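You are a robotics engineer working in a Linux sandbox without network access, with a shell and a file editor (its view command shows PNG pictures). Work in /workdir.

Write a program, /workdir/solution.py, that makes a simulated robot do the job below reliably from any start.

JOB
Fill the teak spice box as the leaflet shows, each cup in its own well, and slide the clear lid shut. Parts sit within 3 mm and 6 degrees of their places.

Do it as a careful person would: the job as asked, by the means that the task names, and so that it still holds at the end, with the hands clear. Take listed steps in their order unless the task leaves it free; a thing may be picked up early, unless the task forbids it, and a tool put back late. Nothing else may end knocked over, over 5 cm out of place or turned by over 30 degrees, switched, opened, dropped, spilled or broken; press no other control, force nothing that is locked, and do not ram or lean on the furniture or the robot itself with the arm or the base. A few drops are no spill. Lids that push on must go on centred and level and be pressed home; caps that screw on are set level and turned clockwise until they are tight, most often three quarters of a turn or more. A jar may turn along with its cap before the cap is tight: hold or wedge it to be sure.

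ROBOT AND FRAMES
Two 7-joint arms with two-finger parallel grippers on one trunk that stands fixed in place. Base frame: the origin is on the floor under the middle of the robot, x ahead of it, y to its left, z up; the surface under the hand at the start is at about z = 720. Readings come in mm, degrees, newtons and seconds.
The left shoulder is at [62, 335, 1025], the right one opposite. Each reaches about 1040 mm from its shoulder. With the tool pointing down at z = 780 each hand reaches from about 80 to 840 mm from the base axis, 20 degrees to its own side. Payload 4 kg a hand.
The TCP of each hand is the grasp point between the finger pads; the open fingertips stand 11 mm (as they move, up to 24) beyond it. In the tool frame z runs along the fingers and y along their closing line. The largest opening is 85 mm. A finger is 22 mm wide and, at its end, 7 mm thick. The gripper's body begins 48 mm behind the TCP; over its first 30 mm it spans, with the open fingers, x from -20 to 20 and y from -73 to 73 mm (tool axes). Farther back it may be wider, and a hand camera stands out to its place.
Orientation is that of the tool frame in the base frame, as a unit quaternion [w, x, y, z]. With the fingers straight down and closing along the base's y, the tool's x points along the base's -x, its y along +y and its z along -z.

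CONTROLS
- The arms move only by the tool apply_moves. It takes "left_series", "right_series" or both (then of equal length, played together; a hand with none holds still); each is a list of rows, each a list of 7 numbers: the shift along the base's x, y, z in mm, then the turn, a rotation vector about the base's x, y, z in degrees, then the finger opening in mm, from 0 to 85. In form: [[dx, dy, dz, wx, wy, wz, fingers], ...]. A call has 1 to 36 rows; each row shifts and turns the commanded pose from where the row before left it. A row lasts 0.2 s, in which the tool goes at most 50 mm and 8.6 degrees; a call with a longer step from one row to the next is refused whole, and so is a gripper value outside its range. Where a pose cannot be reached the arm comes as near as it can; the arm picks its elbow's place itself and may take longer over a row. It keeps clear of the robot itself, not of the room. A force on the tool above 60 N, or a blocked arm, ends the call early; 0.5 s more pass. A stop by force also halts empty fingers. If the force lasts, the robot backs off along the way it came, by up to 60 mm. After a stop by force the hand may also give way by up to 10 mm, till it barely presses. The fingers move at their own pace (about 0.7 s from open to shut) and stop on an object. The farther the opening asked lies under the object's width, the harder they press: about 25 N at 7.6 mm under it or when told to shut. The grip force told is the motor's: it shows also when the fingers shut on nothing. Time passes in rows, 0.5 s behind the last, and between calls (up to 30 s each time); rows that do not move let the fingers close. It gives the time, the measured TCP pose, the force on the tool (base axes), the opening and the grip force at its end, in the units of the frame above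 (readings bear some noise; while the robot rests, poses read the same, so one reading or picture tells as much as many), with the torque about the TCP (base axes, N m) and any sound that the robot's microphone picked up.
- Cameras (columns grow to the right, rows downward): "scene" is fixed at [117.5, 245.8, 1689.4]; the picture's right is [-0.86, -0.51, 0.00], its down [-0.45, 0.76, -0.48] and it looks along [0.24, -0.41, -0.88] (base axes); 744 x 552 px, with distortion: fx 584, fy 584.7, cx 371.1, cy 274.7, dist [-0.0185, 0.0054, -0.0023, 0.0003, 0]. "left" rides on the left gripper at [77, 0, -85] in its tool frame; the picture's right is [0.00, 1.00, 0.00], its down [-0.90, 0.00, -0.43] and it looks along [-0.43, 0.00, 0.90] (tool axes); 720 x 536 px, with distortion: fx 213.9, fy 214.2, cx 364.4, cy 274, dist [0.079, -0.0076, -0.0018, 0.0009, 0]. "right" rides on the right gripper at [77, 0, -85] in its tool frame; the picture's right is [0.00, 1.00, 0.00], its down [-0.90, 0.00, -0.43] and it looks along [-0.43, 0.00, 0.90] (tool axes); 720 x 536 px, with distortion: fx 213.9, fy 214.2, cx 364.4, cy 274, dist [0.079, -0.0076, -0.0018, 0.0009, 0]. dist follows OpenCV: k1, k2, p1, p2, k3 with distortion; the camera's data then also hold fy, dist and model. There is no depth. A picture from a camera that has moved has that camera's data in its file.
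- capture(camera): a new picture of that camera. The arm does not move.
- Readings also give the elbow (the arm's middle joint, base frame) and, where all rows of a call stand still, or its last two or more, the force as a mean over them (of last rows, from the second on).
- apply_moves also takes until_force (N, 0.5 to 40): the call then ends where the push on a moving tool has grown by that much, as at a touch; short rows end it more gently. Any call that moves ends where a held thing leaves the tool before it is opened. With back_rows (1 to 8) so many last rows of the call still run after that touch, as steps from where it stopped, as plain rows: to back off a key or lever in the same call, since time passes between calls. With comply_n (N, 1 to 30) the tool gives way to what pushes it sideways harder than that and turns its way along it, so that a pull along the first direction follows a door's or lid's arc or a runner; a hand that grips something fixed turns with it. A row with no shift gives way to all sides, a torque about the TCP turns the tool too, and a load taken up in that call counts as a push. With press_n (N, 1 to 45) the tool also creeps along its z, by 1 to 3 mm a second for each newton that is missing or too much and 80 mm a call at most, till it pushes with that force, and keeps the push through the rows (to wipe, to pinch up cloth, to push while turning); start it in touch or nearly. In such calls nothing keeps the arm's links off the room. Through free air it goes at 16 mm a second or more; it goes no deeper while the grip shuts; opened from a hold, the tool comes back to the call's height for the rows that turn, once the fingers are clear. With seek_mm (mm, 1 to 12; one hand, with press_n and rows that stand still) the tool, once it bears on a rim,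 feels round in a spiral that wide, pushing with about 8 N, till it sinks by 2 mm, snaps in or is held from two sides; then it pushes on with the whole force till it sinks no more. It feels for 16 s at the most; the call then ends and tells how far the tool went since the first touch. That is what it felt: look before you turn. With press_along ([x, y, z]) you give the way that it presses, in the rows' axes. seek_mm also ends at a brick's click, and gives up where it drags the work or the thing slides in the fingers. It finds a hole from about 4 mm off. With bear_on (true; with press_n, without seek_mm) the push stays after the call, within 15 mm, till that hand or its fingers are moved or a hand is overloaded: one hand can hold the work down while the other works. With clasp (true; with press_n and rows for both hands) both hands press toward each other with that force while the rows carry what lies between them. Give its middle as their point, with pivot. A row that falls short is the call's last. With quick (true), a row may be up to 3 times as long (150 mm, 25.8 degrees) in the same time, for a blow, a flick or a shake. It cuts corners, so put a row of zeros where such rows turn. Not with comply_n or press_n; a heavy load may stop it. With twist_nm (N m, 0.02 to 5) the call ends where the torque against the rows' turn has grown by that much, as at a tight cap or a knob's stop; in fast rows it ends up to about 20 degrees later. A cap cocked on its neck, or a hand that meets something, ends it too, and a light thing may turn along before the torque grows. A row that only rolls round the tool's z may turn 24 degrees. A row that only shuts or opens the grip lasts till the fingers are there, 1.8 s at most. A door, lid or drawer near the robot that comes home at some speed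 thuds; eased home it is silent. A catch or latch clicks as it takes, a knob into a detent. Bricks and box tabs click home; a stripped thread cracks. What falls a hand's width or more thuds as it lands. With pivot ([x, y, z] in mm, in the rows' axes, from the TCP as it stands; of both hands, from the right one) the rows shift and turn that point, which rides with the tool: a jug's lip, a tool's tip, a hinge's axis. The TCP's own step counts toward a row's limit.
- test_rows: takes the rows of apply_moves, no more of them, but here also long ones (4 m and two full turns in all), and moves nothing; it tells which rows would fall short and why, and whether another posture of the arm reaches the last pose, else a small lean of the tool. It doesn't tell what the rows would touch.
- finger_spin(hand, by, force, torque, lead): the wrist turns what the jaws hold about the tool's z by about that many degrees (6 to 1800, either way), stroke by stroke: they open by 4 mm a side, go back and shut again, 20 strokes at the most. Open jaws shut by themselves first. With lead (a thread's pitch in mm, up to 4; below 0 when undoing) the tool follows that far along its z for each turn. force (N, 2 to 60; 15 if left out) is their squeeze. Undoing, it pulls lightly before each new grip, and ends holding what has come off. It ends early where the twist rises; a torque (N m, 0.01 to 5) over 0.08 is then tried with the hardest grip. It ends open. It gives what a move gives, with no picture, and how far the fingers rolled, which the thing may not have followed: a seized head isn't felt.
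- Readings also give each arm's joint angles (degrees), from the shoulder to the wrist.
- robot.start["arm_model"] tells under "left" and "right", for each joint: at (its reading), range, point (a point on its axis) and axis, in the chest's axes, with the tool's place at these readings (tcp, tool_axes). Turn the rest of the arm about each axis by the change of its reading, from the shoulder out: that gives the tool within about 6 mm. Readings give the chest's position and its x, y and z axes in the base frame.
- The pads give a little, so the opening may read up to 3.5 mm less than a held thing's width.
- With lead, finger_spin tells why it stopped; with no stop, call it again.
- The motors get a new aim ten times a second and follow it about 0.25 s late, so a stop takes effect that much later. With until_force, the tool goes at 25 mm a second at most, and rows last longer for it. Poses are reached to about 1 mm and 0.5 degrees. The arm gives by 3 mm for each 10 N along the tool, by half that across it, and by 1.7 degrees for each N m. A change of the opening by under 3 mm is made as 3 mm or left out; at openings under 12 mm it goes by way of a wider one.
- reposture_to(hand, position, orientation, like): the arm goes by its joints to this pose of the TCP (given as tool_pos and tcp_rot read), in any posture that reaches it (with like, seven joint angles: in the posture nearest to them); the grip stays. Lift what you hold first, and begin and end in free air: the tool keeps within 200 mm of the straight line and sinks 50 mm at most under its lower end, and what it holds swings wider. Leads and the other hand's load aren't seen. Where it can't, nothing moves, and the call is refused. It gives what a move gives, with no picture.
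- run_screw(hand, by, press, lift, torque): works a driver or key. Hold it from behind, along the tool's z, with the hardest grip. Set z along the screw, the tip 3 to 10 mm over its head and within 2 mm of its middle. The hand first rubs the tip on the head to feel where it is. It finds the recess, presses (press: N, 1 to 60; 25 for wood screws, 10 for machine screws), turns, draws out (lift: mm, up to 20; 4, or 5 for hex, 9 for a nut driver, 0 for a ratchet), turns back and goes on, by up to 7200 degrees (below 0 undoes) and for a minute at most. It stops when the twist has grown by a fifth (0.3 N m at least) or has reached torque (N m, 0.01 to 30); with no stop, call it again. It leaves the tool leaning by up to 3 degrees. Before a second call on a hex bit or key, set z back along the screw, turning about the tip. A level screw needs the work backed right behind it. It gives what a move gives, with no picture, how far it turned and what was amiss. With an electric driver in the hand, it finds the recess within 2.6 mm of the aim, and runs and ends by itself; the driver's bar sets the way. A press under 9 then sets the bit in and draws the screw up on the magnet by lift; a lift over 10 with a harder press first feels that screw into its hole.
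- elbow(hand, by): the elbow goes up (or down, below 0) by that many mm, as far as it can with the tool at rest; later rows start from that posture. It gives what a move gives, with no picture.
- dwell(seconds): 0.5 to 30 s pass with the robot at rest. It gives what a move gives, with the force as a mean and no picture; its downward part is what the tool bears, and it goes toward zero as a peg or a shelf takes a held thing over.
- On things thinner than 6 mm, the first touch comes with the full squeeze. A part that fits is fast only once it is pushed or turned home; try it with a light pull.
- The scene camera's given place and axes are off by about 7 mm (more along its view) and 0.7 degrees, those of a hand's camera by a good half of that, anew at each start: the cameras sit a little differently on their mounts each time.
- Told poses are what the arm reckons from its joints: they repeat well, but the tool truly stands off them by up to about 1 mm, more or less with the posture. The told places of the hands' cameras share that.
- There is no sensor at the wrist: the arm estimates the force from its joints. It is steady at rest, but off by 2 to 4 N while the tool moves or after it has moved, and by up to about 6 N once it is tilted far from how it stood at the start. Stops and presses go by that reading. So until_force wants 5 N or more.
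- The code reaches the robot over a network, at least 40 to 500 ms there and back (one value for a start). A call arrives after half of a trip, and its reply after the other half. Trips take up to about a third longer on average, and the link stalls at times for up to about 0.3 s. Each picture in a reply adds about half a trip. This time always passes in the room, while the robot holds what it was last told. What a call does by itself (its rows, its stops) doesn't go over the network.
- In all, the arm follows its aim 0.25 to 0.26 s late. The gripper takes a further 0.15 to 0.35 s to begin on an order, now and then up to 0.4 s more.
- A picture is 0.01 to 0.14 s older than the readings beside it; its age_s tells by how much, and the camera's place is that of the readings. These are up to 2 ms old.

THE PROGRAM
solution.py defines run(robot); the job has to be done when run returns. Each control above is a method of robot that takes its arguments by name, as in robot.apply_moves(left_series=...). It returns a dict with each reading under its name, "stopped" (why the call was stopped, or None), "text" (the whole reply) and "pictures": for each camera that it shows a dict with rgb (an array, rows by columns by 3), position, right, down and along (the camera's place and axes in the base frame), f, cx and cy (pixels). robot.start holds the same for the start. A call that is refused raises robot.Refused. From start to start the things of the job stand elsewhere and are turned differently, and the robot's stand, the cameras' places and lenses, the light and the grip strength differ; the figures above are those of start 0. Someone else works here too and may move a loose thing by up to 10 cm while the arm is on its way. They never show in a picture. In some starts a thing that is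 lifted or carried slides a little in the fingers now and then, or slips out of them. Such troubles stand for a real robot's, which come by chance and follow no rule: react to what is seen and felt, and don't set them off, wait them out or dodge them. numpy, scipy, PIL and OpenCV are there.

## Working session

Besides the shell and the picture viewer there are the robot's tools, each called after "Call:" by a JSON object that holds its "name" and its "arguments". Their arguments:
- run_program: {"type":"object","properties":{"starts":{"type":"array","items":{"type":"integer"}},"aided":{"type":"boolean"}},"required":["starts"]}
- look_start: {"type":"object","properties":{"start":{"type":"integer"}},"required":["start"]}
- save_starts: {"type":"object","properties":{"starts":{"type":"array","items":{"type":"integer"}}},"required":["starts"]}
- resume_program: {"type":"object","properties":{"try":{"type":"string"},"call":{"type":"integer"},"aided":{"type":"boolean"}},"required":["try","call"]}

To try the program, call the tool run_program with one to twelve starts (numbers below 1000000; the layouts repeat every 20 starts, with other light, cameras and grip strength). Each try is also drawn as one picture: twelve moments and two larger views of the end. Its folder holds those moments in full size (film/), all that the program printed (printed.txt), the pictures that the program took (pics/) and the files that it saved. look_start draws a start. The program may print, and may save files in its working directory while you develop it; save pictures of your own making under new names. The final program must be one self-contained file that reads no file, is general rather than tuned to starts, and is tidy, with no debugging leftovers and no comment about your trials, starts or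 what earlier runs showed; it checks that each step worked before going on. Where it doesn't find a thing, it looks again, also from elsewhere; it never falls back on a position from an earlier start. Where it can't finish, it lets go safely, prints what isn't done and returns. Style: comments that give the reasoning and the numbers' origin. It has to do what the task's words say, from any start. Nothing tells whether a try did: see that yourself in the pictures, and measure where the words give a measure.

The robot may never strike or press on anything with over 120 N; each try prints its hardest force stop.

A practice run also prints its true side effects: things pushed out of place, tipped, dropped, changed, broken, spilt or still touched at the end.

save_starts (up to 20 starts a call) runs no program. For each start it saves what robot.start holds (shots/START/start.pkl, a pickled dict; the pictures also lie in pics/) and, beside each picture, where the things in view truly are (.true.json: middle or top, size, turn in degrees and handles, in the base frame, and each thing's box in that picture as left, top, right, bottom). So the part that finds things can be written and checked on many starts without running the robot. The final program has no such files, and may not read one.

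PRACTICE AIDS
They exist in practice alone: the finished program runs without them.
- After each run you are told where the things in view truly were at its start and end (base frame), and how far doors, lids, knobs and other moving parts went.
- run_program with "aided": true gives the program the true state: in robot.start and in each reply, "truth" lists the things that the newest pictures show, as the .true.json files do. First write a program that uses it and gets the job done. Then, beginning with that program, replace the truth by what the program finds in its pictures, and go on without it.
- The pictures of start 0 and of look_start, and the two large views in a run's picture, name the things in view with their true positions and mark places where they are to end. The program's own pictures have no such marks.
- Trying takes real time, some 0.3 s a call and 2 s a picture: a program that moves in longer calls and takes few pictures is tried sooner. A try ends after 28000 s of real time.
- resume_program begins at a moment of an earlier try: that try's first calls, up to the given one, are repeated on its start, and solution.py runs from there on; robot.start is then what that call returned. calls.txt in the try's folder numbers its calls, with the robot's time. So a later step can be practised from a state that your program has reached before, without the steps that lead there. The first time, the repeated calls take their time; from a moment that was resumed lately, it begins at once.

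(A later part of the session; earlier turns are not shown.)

View /workdir/tmp/v.png

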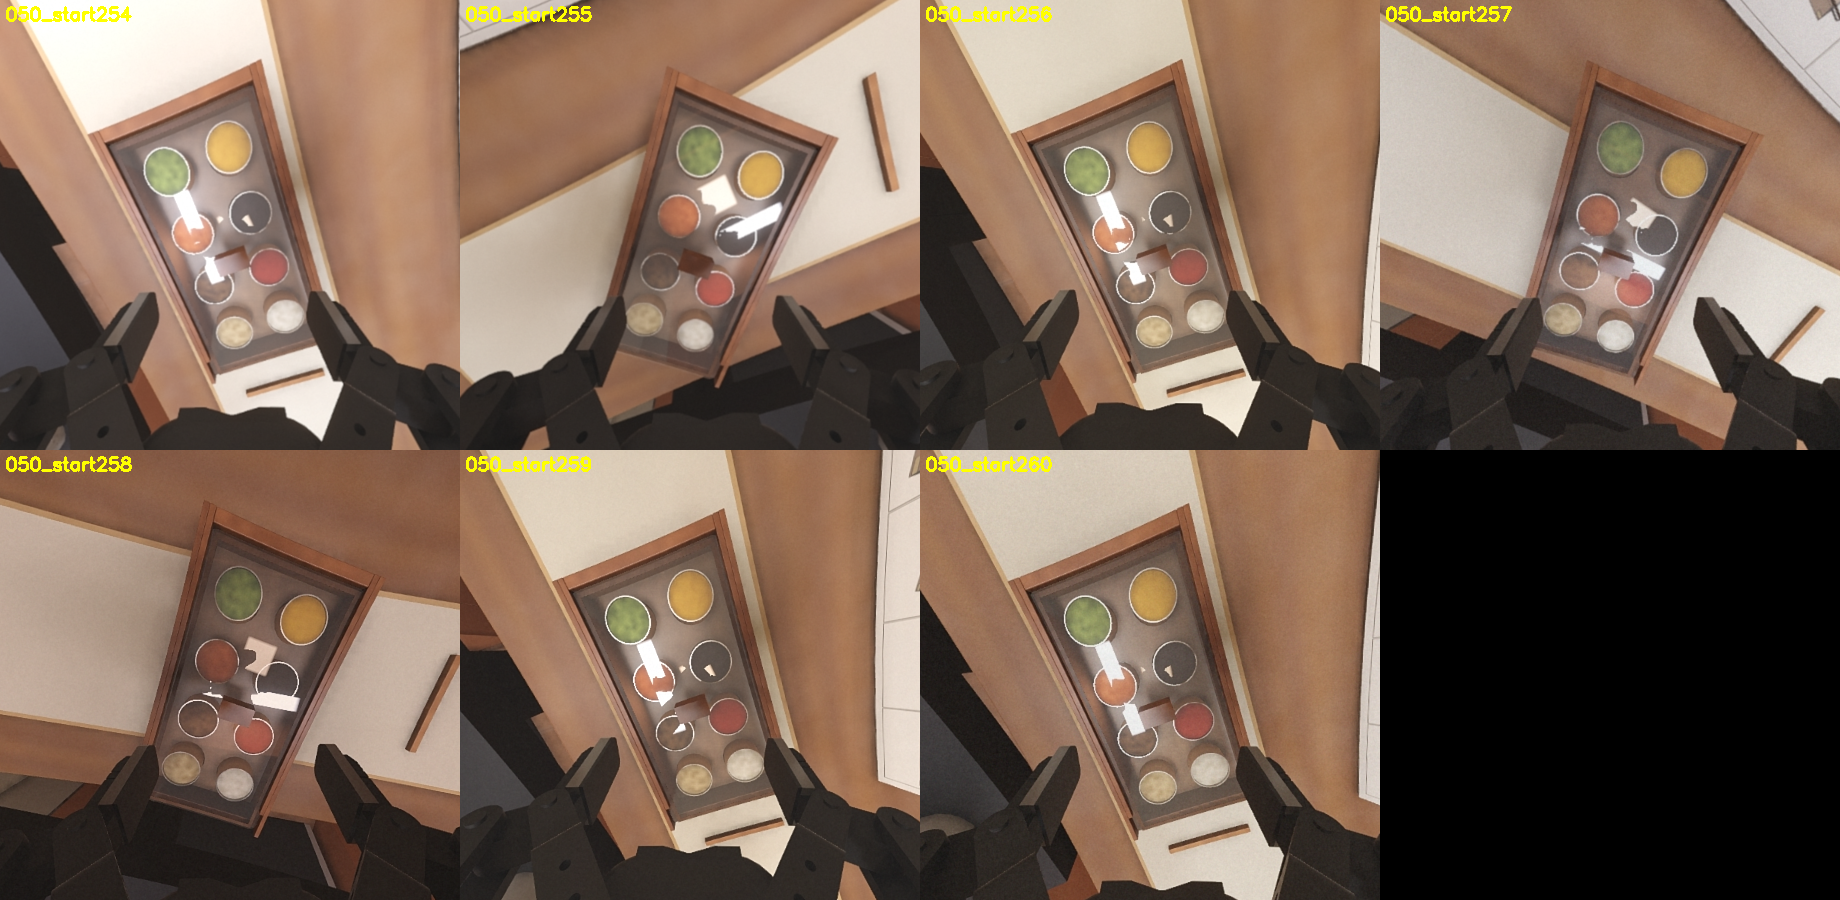

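Call:
{"name": "run_program", "arguments": {"starts": [261,262,263,264,265,266]}}

```text
start 261: the program ran to its end; ended at 469 s after 250 calls; force stops 0; side effects: none; picture: runs/051_start261/film.png
truly, at the start (base frame, mm): teak spice box middle [401.0, -222.0, 759.0], turned -178.0 degrees; turmeric cup middle [425.0, -84.0, 747.0], turned -116.0 degrees; mustard cup middle [528.0, 130.0, 747.0], turned -94.0 degrees; chilli cup middle [462.0, 145.0, 747.0], turned 4.0 degrees; urad cup middle [607.0, 91.0, 738.0], turned 142.0 degrees; fennel cup middle [515.0, 41.0, 747.0], turned -16.0 degrees; lentil cup middle [445.0, -14.0, 747.0], turned -94.0 degrees; cumin cup middle [367.0, 57.0, 747.0], turned -10.0 degrees; coriander cup middle [330.0, 133.0, 743.0], turned 115.0 degrees; clear sliding lid middle [476.0, -492.0, 746.0], turned 162.0 degrees; spice box board middle [427.0, -245.0, 728.0], turned -94.0 degrees; spice box leaflet middle [769.0, -187.0, 853.0], turned -95.0 degrees
truly, at the end (base frame, mm): teak spice box middle [407.0, -220.0, 759.0], turned -177.0 degrees; turmeric cup middle [505.0, -247.0, 755.0], turned -136.0 degrees; mustard cup middle [441.0, -250.0, 755.0], turned -126.0 degrees; chilli cup middle [375.0, -252.0, 755.0], turned -49.0 degrees; urad cup middle [312.0, -255.0, 755.0], turned 89.0 degrees; fennel cup middle [502.0, -183.0, 755.0], turned -21.0 degrees; lentil cup middle [437.0, -186.0, 755.0], turned -109.0 degrees; cumin cup middle [373.0, -188.0, 755.0], turned -17.0 degrees; coriander cup middle [310.0, -191.0, 755.0], turned 48.0 degrees; clear sliding lid middle [402.0, -219.0, 789.0], turned 3.0 degrees; spice box board middle [426.0, -245.0, 728.0], turned -94.0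 degrees
All eight cups are in their wells and the lid is shut.

start 262: the program ran to its end; ended at 544 s after 287 calls; force stops 0; side effects: none; picture: runs/051_start262/film.png
truly, at the start (base frame, mm): teak spice box middle [474.0, -170.0, 759.0], turned -85.0 degrees; turmeric cup middle [318.0, -146.0, 738.0], turned 134.0 degrees; mustard cup middle [475.0, 184.0, 747.0], turned -79.0 degrees; chilli cup middle [462.0, 92.0, 747.0], turned 153.0 degrees; urad cup middle [623.0, -107.0, 738.0], turned -19.0 degrees; fennel cup middle [310.0, 201.0, 742.0], turned -32.0 degrees; lentil cup middle [344.0, -63.0, 744.0], turned -84.0 degrees; cumin cup middle [572.0, 118.0, 744.0], turned 49.0 degrees; coriander cup middle [388.0, 61.0, 747.0], turned 178.0 degrees; clear sliding lid middle [584.0, -499.0, 747.0], turned -110.0 degrees; spice box board middle [477.0, -205.0, 728.0], turned -85.0 degrees; spice box leaflet middle [809.0, -161.0, 853.0], turned -86.0 degrees
truly, at the end (base frame, mm): teak spice box middle [474.0, -170.0, 759.0], turned -85.0 degrees; turmeric cup middle [498.0, -71.0, 755.0], turned 125.0 degrees; mustard cup middle [504.0, -136.0, 755.0], turned -105.0 degrees; chilli cup middle [509.0, -199.0, 755.0], turned 143.0 degrees; urad cup middle [513.0, -263.0, 755.0], turned -30.0 degrees; fennel cup middle [434.0, -77.0, 755.0], turned -42.0 degrees; lentil cup middle [440.0, -141.0, 755.0], turned -51.0 degrees; cumin cup middle [445.0, -205.0, 755.0], turned 22.0 degrees; coriander cup middle [449.0, -268.0, 755.0], turned 173.0 degrees; clear sliding lid middle [475.0, -174.0, 789.0], turned -85.0 degrees
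Setback: the turmeric has slipped out of the fingers. Looking again.
Setback: the left hand did not arrive: stopped in row 4 (left hand): the held thing left the tool; the commanded pose is now the measured one. Looking again.
All eight cups are in their wells and the lid is shut.

start 263: the program ran to its end; ended at 448 s after 254 calls; force stops 0; side effects: none; picture: runs/051_start263/film.png
truly, at the start (base frame, mm): teak spice box middle [451.0, -159.0, 759.0], turned -85.0 degrees; turmeric cup middle [395.0, 50.0, 747.0], turned 62.0 degrees; mustard cup middle [508.0, 230.0, 745.0], turned -74.0 degrees; chilli cup middle [501.0, 110.0, 747.0], turned -27.0 degrees; urad cup middle [608.0, -17.0, 738.0], turned 142.0 degrees; fennel cup middle [374.0, 195.0, 747.0], turned -103.0 degrees; lentil cup middle [283.0, -60.0, 738.0], turned -177.0 degrees; cumin cup middle [268.0, 201.0, 738.0], turned 162.0 degrees; coriander cup middle [428.0, 134.0, 747.0], turned 2.0 degrees; clear sliding lid middle [543.0, -459.0, 748.0], turned -42.0 degrees; spice box board middle [454.0, -194.0, 728.0], turned -85.0 degrees; spice box leaflet middle [790.0, -31.0, 853.0], turned -87.0 degrees
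truly, at the end (base frame, mm): teak spice box middle [451.0, -159.0, 759.0], turned -85.0 degrees; turmeric cup middle [476.0, -61.0, 755.0], turned 81.0 degrees; mustard cup middle [481.0, -125.0, 755.0], turned -116.0 degrees; chilli cup middle [486.0, -189.0, 755.0], turned -37.0 degrees; urad cup middle [491.0, -252.0, 755.0], turned 147.0 degrees; fennel cup middle [411.0, -65.0, 755.0], turned -128.0 degrees; lentil cup middle [417.0, -131.0, 755.0], turned -142.0 degrees; cumin cup middle [423.0, -194.0, 755.0], turned 152.0 degrees; coriander cup middle [427.0, -258.0, 755.0], turned -39.0 degrees; clear sliding lid middle [451.0, -164.0, 789.0], turned -85.0 degrees
Setback: the cup is not where it was. Looking again.
All eight cups are in their wells and the lid is shut.

start 264: the program ran to its end; ended at 683 s after 322 calls; force stops 0; side effects: none; picture: runs/051_start264/film.png
truly, at the start (base frame, mm): teak spice box middle [409.0, -286.0, 759.0], turned 173.0 degrees; turmeric cup middle [270.0, 15.0, 738.0], turned -35.0 degrees; mustard cup middle [544.0, 88.0, 747.0], turned 173.0 degrees; chilli cup middle [475.0, 7.0, 747.0], turned -138.0 degrees; urad cup middle [593.0, -131.0, 738.0], turned -70.0 degrees; fennel cup middle [375.0, -6.0, 747.0], turned 174.0 degrees; lentil cup middle [336.0, -97.0, 747.0], turned 171.0 degrees; cumin cup middle [567.0, 5.0, 743.0], turned -159.0 degrees; coriander cup middle [338.0, 86.0, 747.0], turned 20.0 degrees; clear sliding lid middle [331.0, -602.0, 747.0], turned -74.0 degrees; spice box board middle [424.0, -298.0, 728.0], turned -93.0 degrees; spice box leaflet middle [781.0, -196.0, 853.0], turned -80.0 degrees
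truly, at the end (base frame, mm): teak spice box middle [408.0, -286.0, 759.0], turned 171.0 degrees; turmeric cup middle [499.0, -332.0, 755.0], turned -48.0 degrees; mustard cup middle [436.0, -322.0, 755.0], turned 164.0 degrees; chilli cup middle [372.0, -313.0, 755.0], turned -129.0 degrees; urad cup middle [308.0, -304.0, 755.0], turned -100.0 degrees; fennel cup middle [509.0, -269.0, 755.0], turned 152.0 degrees; lentil cup middle [445.0, -260.0, 755.0], turned -177.0 degrees; cumin cup middle [380.0, -250.0, 755.0], turned -126.0 degrees; coriander cup middle [317.0, -240.0, 755.0], turned -12.0 degrees; clear sliding lid middle [404.0, -286.0, 789.0], turned 171.0 degrees; spice box board middle [424.0, -298.0, 728.0], turned -93.0 degrees
Setback: the right hand did not arrive: stopped in row 12 (right hand): the held thing left the tool; the commanded pose is now the measured one. Looking again.
Setback: the left hand did not arrive: stopped in row 9 (left hand): the held thing left the tool; the commanded pose is now the measured one. Looking again.
All eight cups are in their wells and the lid is shut.

start 265: the program ran to its end; ended at 589 s after 296 calls; force stops 0; side effects: none; picture: runs/051_start265/film.png
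truly, at the start (base frame, mm): teak spice box middle [449.0, -90.0, 759.0], turned -89.0 degrees; turmeric cup middle [285.0, 95.0, 738.0], turned 23.0 degrees; mustard cup middle [439.0, 187.0, 747.0], turned 18.0 degrees; chilli cup middle [283.0, 202.0, 738.0], turned 49.0 degrees; urad cup middle [570.0, -103.0, 744.0], turned 8.0 degrees; fennel cup middle [371.0, 256.0, 747.0], turned -89.0 degrees; lentil cup middle [272.0, -77.0, 738.0], turned -171.0 degrees; cumin cup middle [516.0, 183.0, 747.0], turned -89.0 degrees; coriander cup middle [443.0, 257.0, 747.0], turned -89.0 degrees; clear sliding lid middle [380.0, -417.0, 747.0], turned 70.0 degrees; spice box board middle [449.0, -125.0, 728.0], turned -89.0 degrees; spice box leaflet middle [781.0, -264.0, 853.0], turned -96.0 degrees
truly, at the end (base frame, mm): teak spice box middle [449.0, -90.0, 759.0], turned -89.0 degrees; turmeric cup middle [479.0, 8.0, 755.0], turned 9.0 degrees; mustard cup middle [481.0, -57.0, 755.0], turned 19.0 degrees; chilli cup middle [482.0, -121.0, 755.0], turned 51.0 degrees; urad cup middle [482.0, -186.0, 755.0], turned 24.0 degrees; fennel cup middle [414.0, 6.0, 755.0], turned -123.0 degrees; lentil cup middle [416.0, -58.0, 755.0], turned -140.0 degrees; cumin cup middle [417.0, -122.0, 755.0], turned -107.0 degrees; coriander cup middle [419.0, -187.0, 755.0], turned -133.0 degrees; clear sliding lid middle [448.0, -94.0, 789.0], turned 91.0 degrees; small teal t-shirt middle [488.0, -907.0, 755.0], its own corners (two of the hem, then the upper outer ends) [[414.0, -905.0, 722.0], [479.0, -900.0, 721.0], [544.0, -995.0, 721.0], [429.0, -824.0, 721.0]], the middle of its top edge [579.0, -925.0, 722.0], 21% lying open
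Setback: the left hand did not arrive: stopped in row 6 (left hand): the held thing left the tool; the commanded pose is now the measured one. Looking again.
Setback: the left hand did not arrive: stopped in row 11 (left hand): the held thing left the tool; the commanded pose is now the measured one. Looking again.
All eight cups are in their wells and the lid is shut.

start 266: the program ran to its end; ended at 392 s after 240 calls; force stops 0; side effects: none; picture: runs/051_start266/film.png
truly, at the start (base frame, mm): teak spice box middle [391.0, -200.0, 759.0], turned -93.0 degrees; turmeric cup middle [302.0, 14.0, 747.0], turned -21.0 degrees; mustard cup middle [471.0, 180.0, 745.0], turned 167.0 degrees; chilli cup middle [403.0, 72.0, 747.0], turned -93.0 degrees; urad cup middle [528.0, -304.0, 738.0], turned -1.0 degrees; fennel cup middle [300.0, 89.0, 747.0], turned -33.0 degrees; lentil cup middle [221.0, -123.0, 738.0], turned -166.0 degrees; cumin cup middle [470.0, 92.0, 747.0], turned 59.0 degrees; coriander cup middle [392.0, 135.0, 747.0], turned -169.0 degrees; clear sliding lid middle [326.0, -488.0, 746.0], turned -9.0 degrees; spice box board middle [389.0, -235.0, 728.0], turned -93.0 degrees; spice box leaflet middle [746.0, -221.0, 853.0], turned -91.0 degrees
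truly, at the end (base frame, mm): teak spice box middle [391.0, -200.0, 759.0], turned -93.0 degrees; turmeric cup middle [428.0, -105.0, 755.0], turned -39.0 degrees; mustard cup middle [424.0, -170.0, 755.0], turned 120.0 degrees; chilli cup middle [421.0, -233.0, 755.0], turned -96.0 degrees; urad cup middle [419.0, -297.0, 755.0], turned 27.0 degrees; fennel cup middle [364.0, -103.0, 755.0], turned -51.0 degrees; lentil cup middle [360.0, -167.0, 755.0], turned -139.0 degrees; cumin cup middle [357.0, -231.0, 755.0], turned 41.0 degrees; coriander cup middle [355.0, -295.0, 755.0], turned 142.0 degrees; clear sliding lid middle [390.0, -204.0, 789.0], turned 87.0 degrees; spice box board middle [389.0, -235.0, 728.0], turned -93.0 degrees
All eight cups are in their wells and the lid is shut.
```

```bash
cd /workdir/dev && python3 - <<'E'
s=open('t68.py').read()
s=s.replace('''}
for n''','''261:((401,-222,-178),(407,-220,-177),[(505,-247),(441,-250),(375,-252),(312,-255),(502,-183),(437,-186),(373,-188),(310,-191),(402,-219)],3),
262:((474,-170,-85),(474,-170,-85),[(498,-71),(504,-136),(509,-199),(513,-263),(434,-77),(440,-141),(445,-205),(449,-268),(475,-174)],-85),
263:((451,-159,-85),(451,-159,-85),[(476,-61),(481,-125),(486,-189),(491,-252),(411,-65),(417,-131),(423,-194),(427,-258),(451,-164)],-85),
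264:((409,-286,173),(408,-286,171),[(499,-332),(436,-322),(372,-313),(308,-304),(509,-269),(445,-260),(380,-250),(317,-240),(404,-286)],171),
265:((449,-90,-89),(449,-90,-89),[(479,8),(481,-57),(482,-121),(482,-186),(414,6),(416,-58),(417,-122),(419,-187),(448,-94)],91),
266:((391,-200,-93),(391,-200,-93),[(428,-105),(424,-170),(421,-233),(419,-297),(364,-103),(360,-167),(357,-231),(355,-295),(390,-204)],87),
}
for n''')
open('t68.py','w').write(s)
E
python3 t68.py | tail -6; md5sum ../solution.py ../runs/051_start266/solution.py
cd /workdir; for d in runs/045_* runs/050_* runs/051_*; do echo "$d slips=$(grep -cE 'left the tool|slipped' $d/printed.txt) moved=$(grep -c 'not where it was' $d/printed.txt) other=$(grep Setback $d/printed.txt | grep -vcE 'left the tool|slipped|not where it was')"; done
grep -nE "open\(|pickle|truth|LOG|imwrite|imread|json|start [0-9]|trial|TODO" solution.py; grep -n "print(" solution.py
python3 - <<'E'
import cv2,numpy as np,glob
ims=[]
for d in sorted(glob.glob('/workdir/runs/051_*')):
    f=sorted(glob.glob(d+'/pics/*_right.png'))[-1]
    im=cv2.imread(f)[20:470,130:590].copy(); cv2.putText(im,d.split('/')[-1],(5,20),0,.6,(0,255,255),2); ims.append(im)
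cv2.imwrite('/workdir/tmp/v.png',np.vstack([np.hstack(ims[i:i+3]) for i in range(0,len(ims),3)]))
E
```

```text
261 worst cup 2.4 mm, lid 1.3 mm, 0 deg; box moved 6.3 mm, 1 deg
262 worst cup 1.5 mm, lid 0.8 mm, 0 deg; box moved 0.0 mm, 0 deg
263 worst cup 1.5 mm, lid 0.6 mm, 0 deg; box moved 0.0 mm, 0 deg
264 worst cup 1.5 mm, lid 0.8 mm, 0 deg; box moved 1.0 mm, -2 deg
265 worst cup 1.5 mm, lid 1.2 mm, 0 deg; box moved 0.0 mm, 0 deg
266 worst cup 1.3 mm, lid 0.9 mm, 0 deg; box moved 0.0 mm, 0 deg
2a763577de557a69001b90106e847795  ../solution.py
2a763577de557a69001b90106e847795  ../runs/051_start266/solution.py
runs/045_start247 slips=0 moved=0 other=0
runs/045_start248 slips=1 moved=1 other=0
runs/045_start249 slips=0 moved=0 other=0
runs/045_start250 slips=0 moved=1 other=0
runs/045_start251 slips=0 moved=0 other=1
runs/045_start252 slips=3 moved=0 other=0
runs/045_start253 slips=2 moved=0 other=0
runs/050_start254 slips=0 moved=0 other=0
runs/050_start255 slips=0 moved=1 other=0
runs/050_start256 slips=0 moved=0 other=0
runs/050_start257 slips=0 moved=1 other=0
runs/050_start258 slips=0 moved=0 other=0
runs/050_start259 slips=2 moved=0 other=0
runs/050_start260 slips=4 moved=0 other=0
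runs/051_start261 slips=0 moved=0 other=0
runs/051_start262 slips=2 moved=0 other=0
runs/051_start263 slips=0 moved=1 other=0
runs/051_start264 slips=2 moved=0 other=0
runs/051_start265 slips=2 moved=0 other=0
runs/051_start266 slips=0 moved=0 other=0
1862:                print(f"Setback: {setback}. Looking again.")
1874:        print(f"The hand could not be cleared away: {setback}.")
1876:        print("All eight cups are in their wells and the lid is shut.")
1878:        print(f"Not done: {'; '.join(job.left_undone())}.")
```

View /workdir/tmp/v.png

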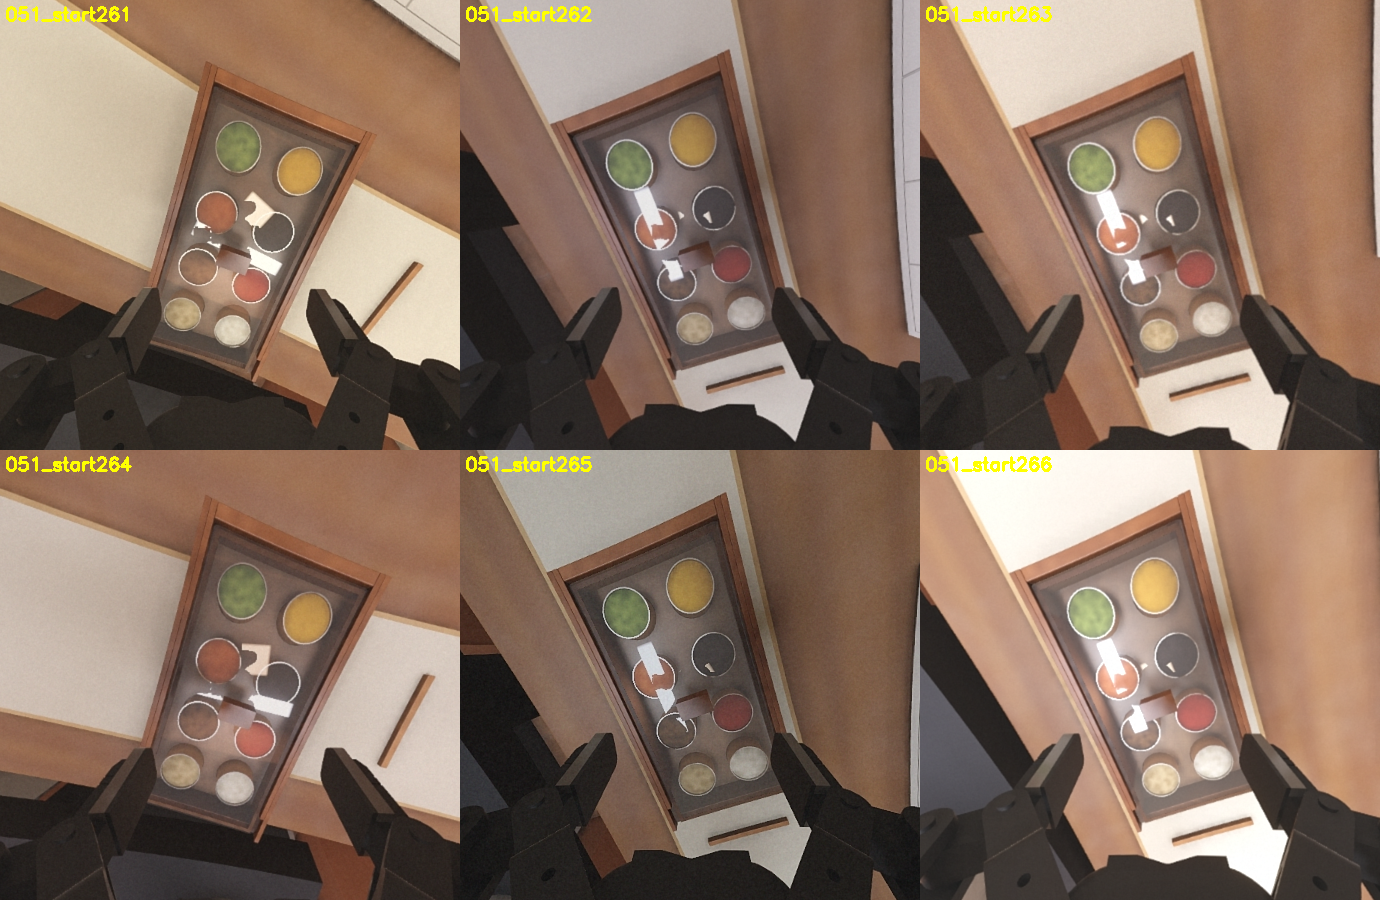

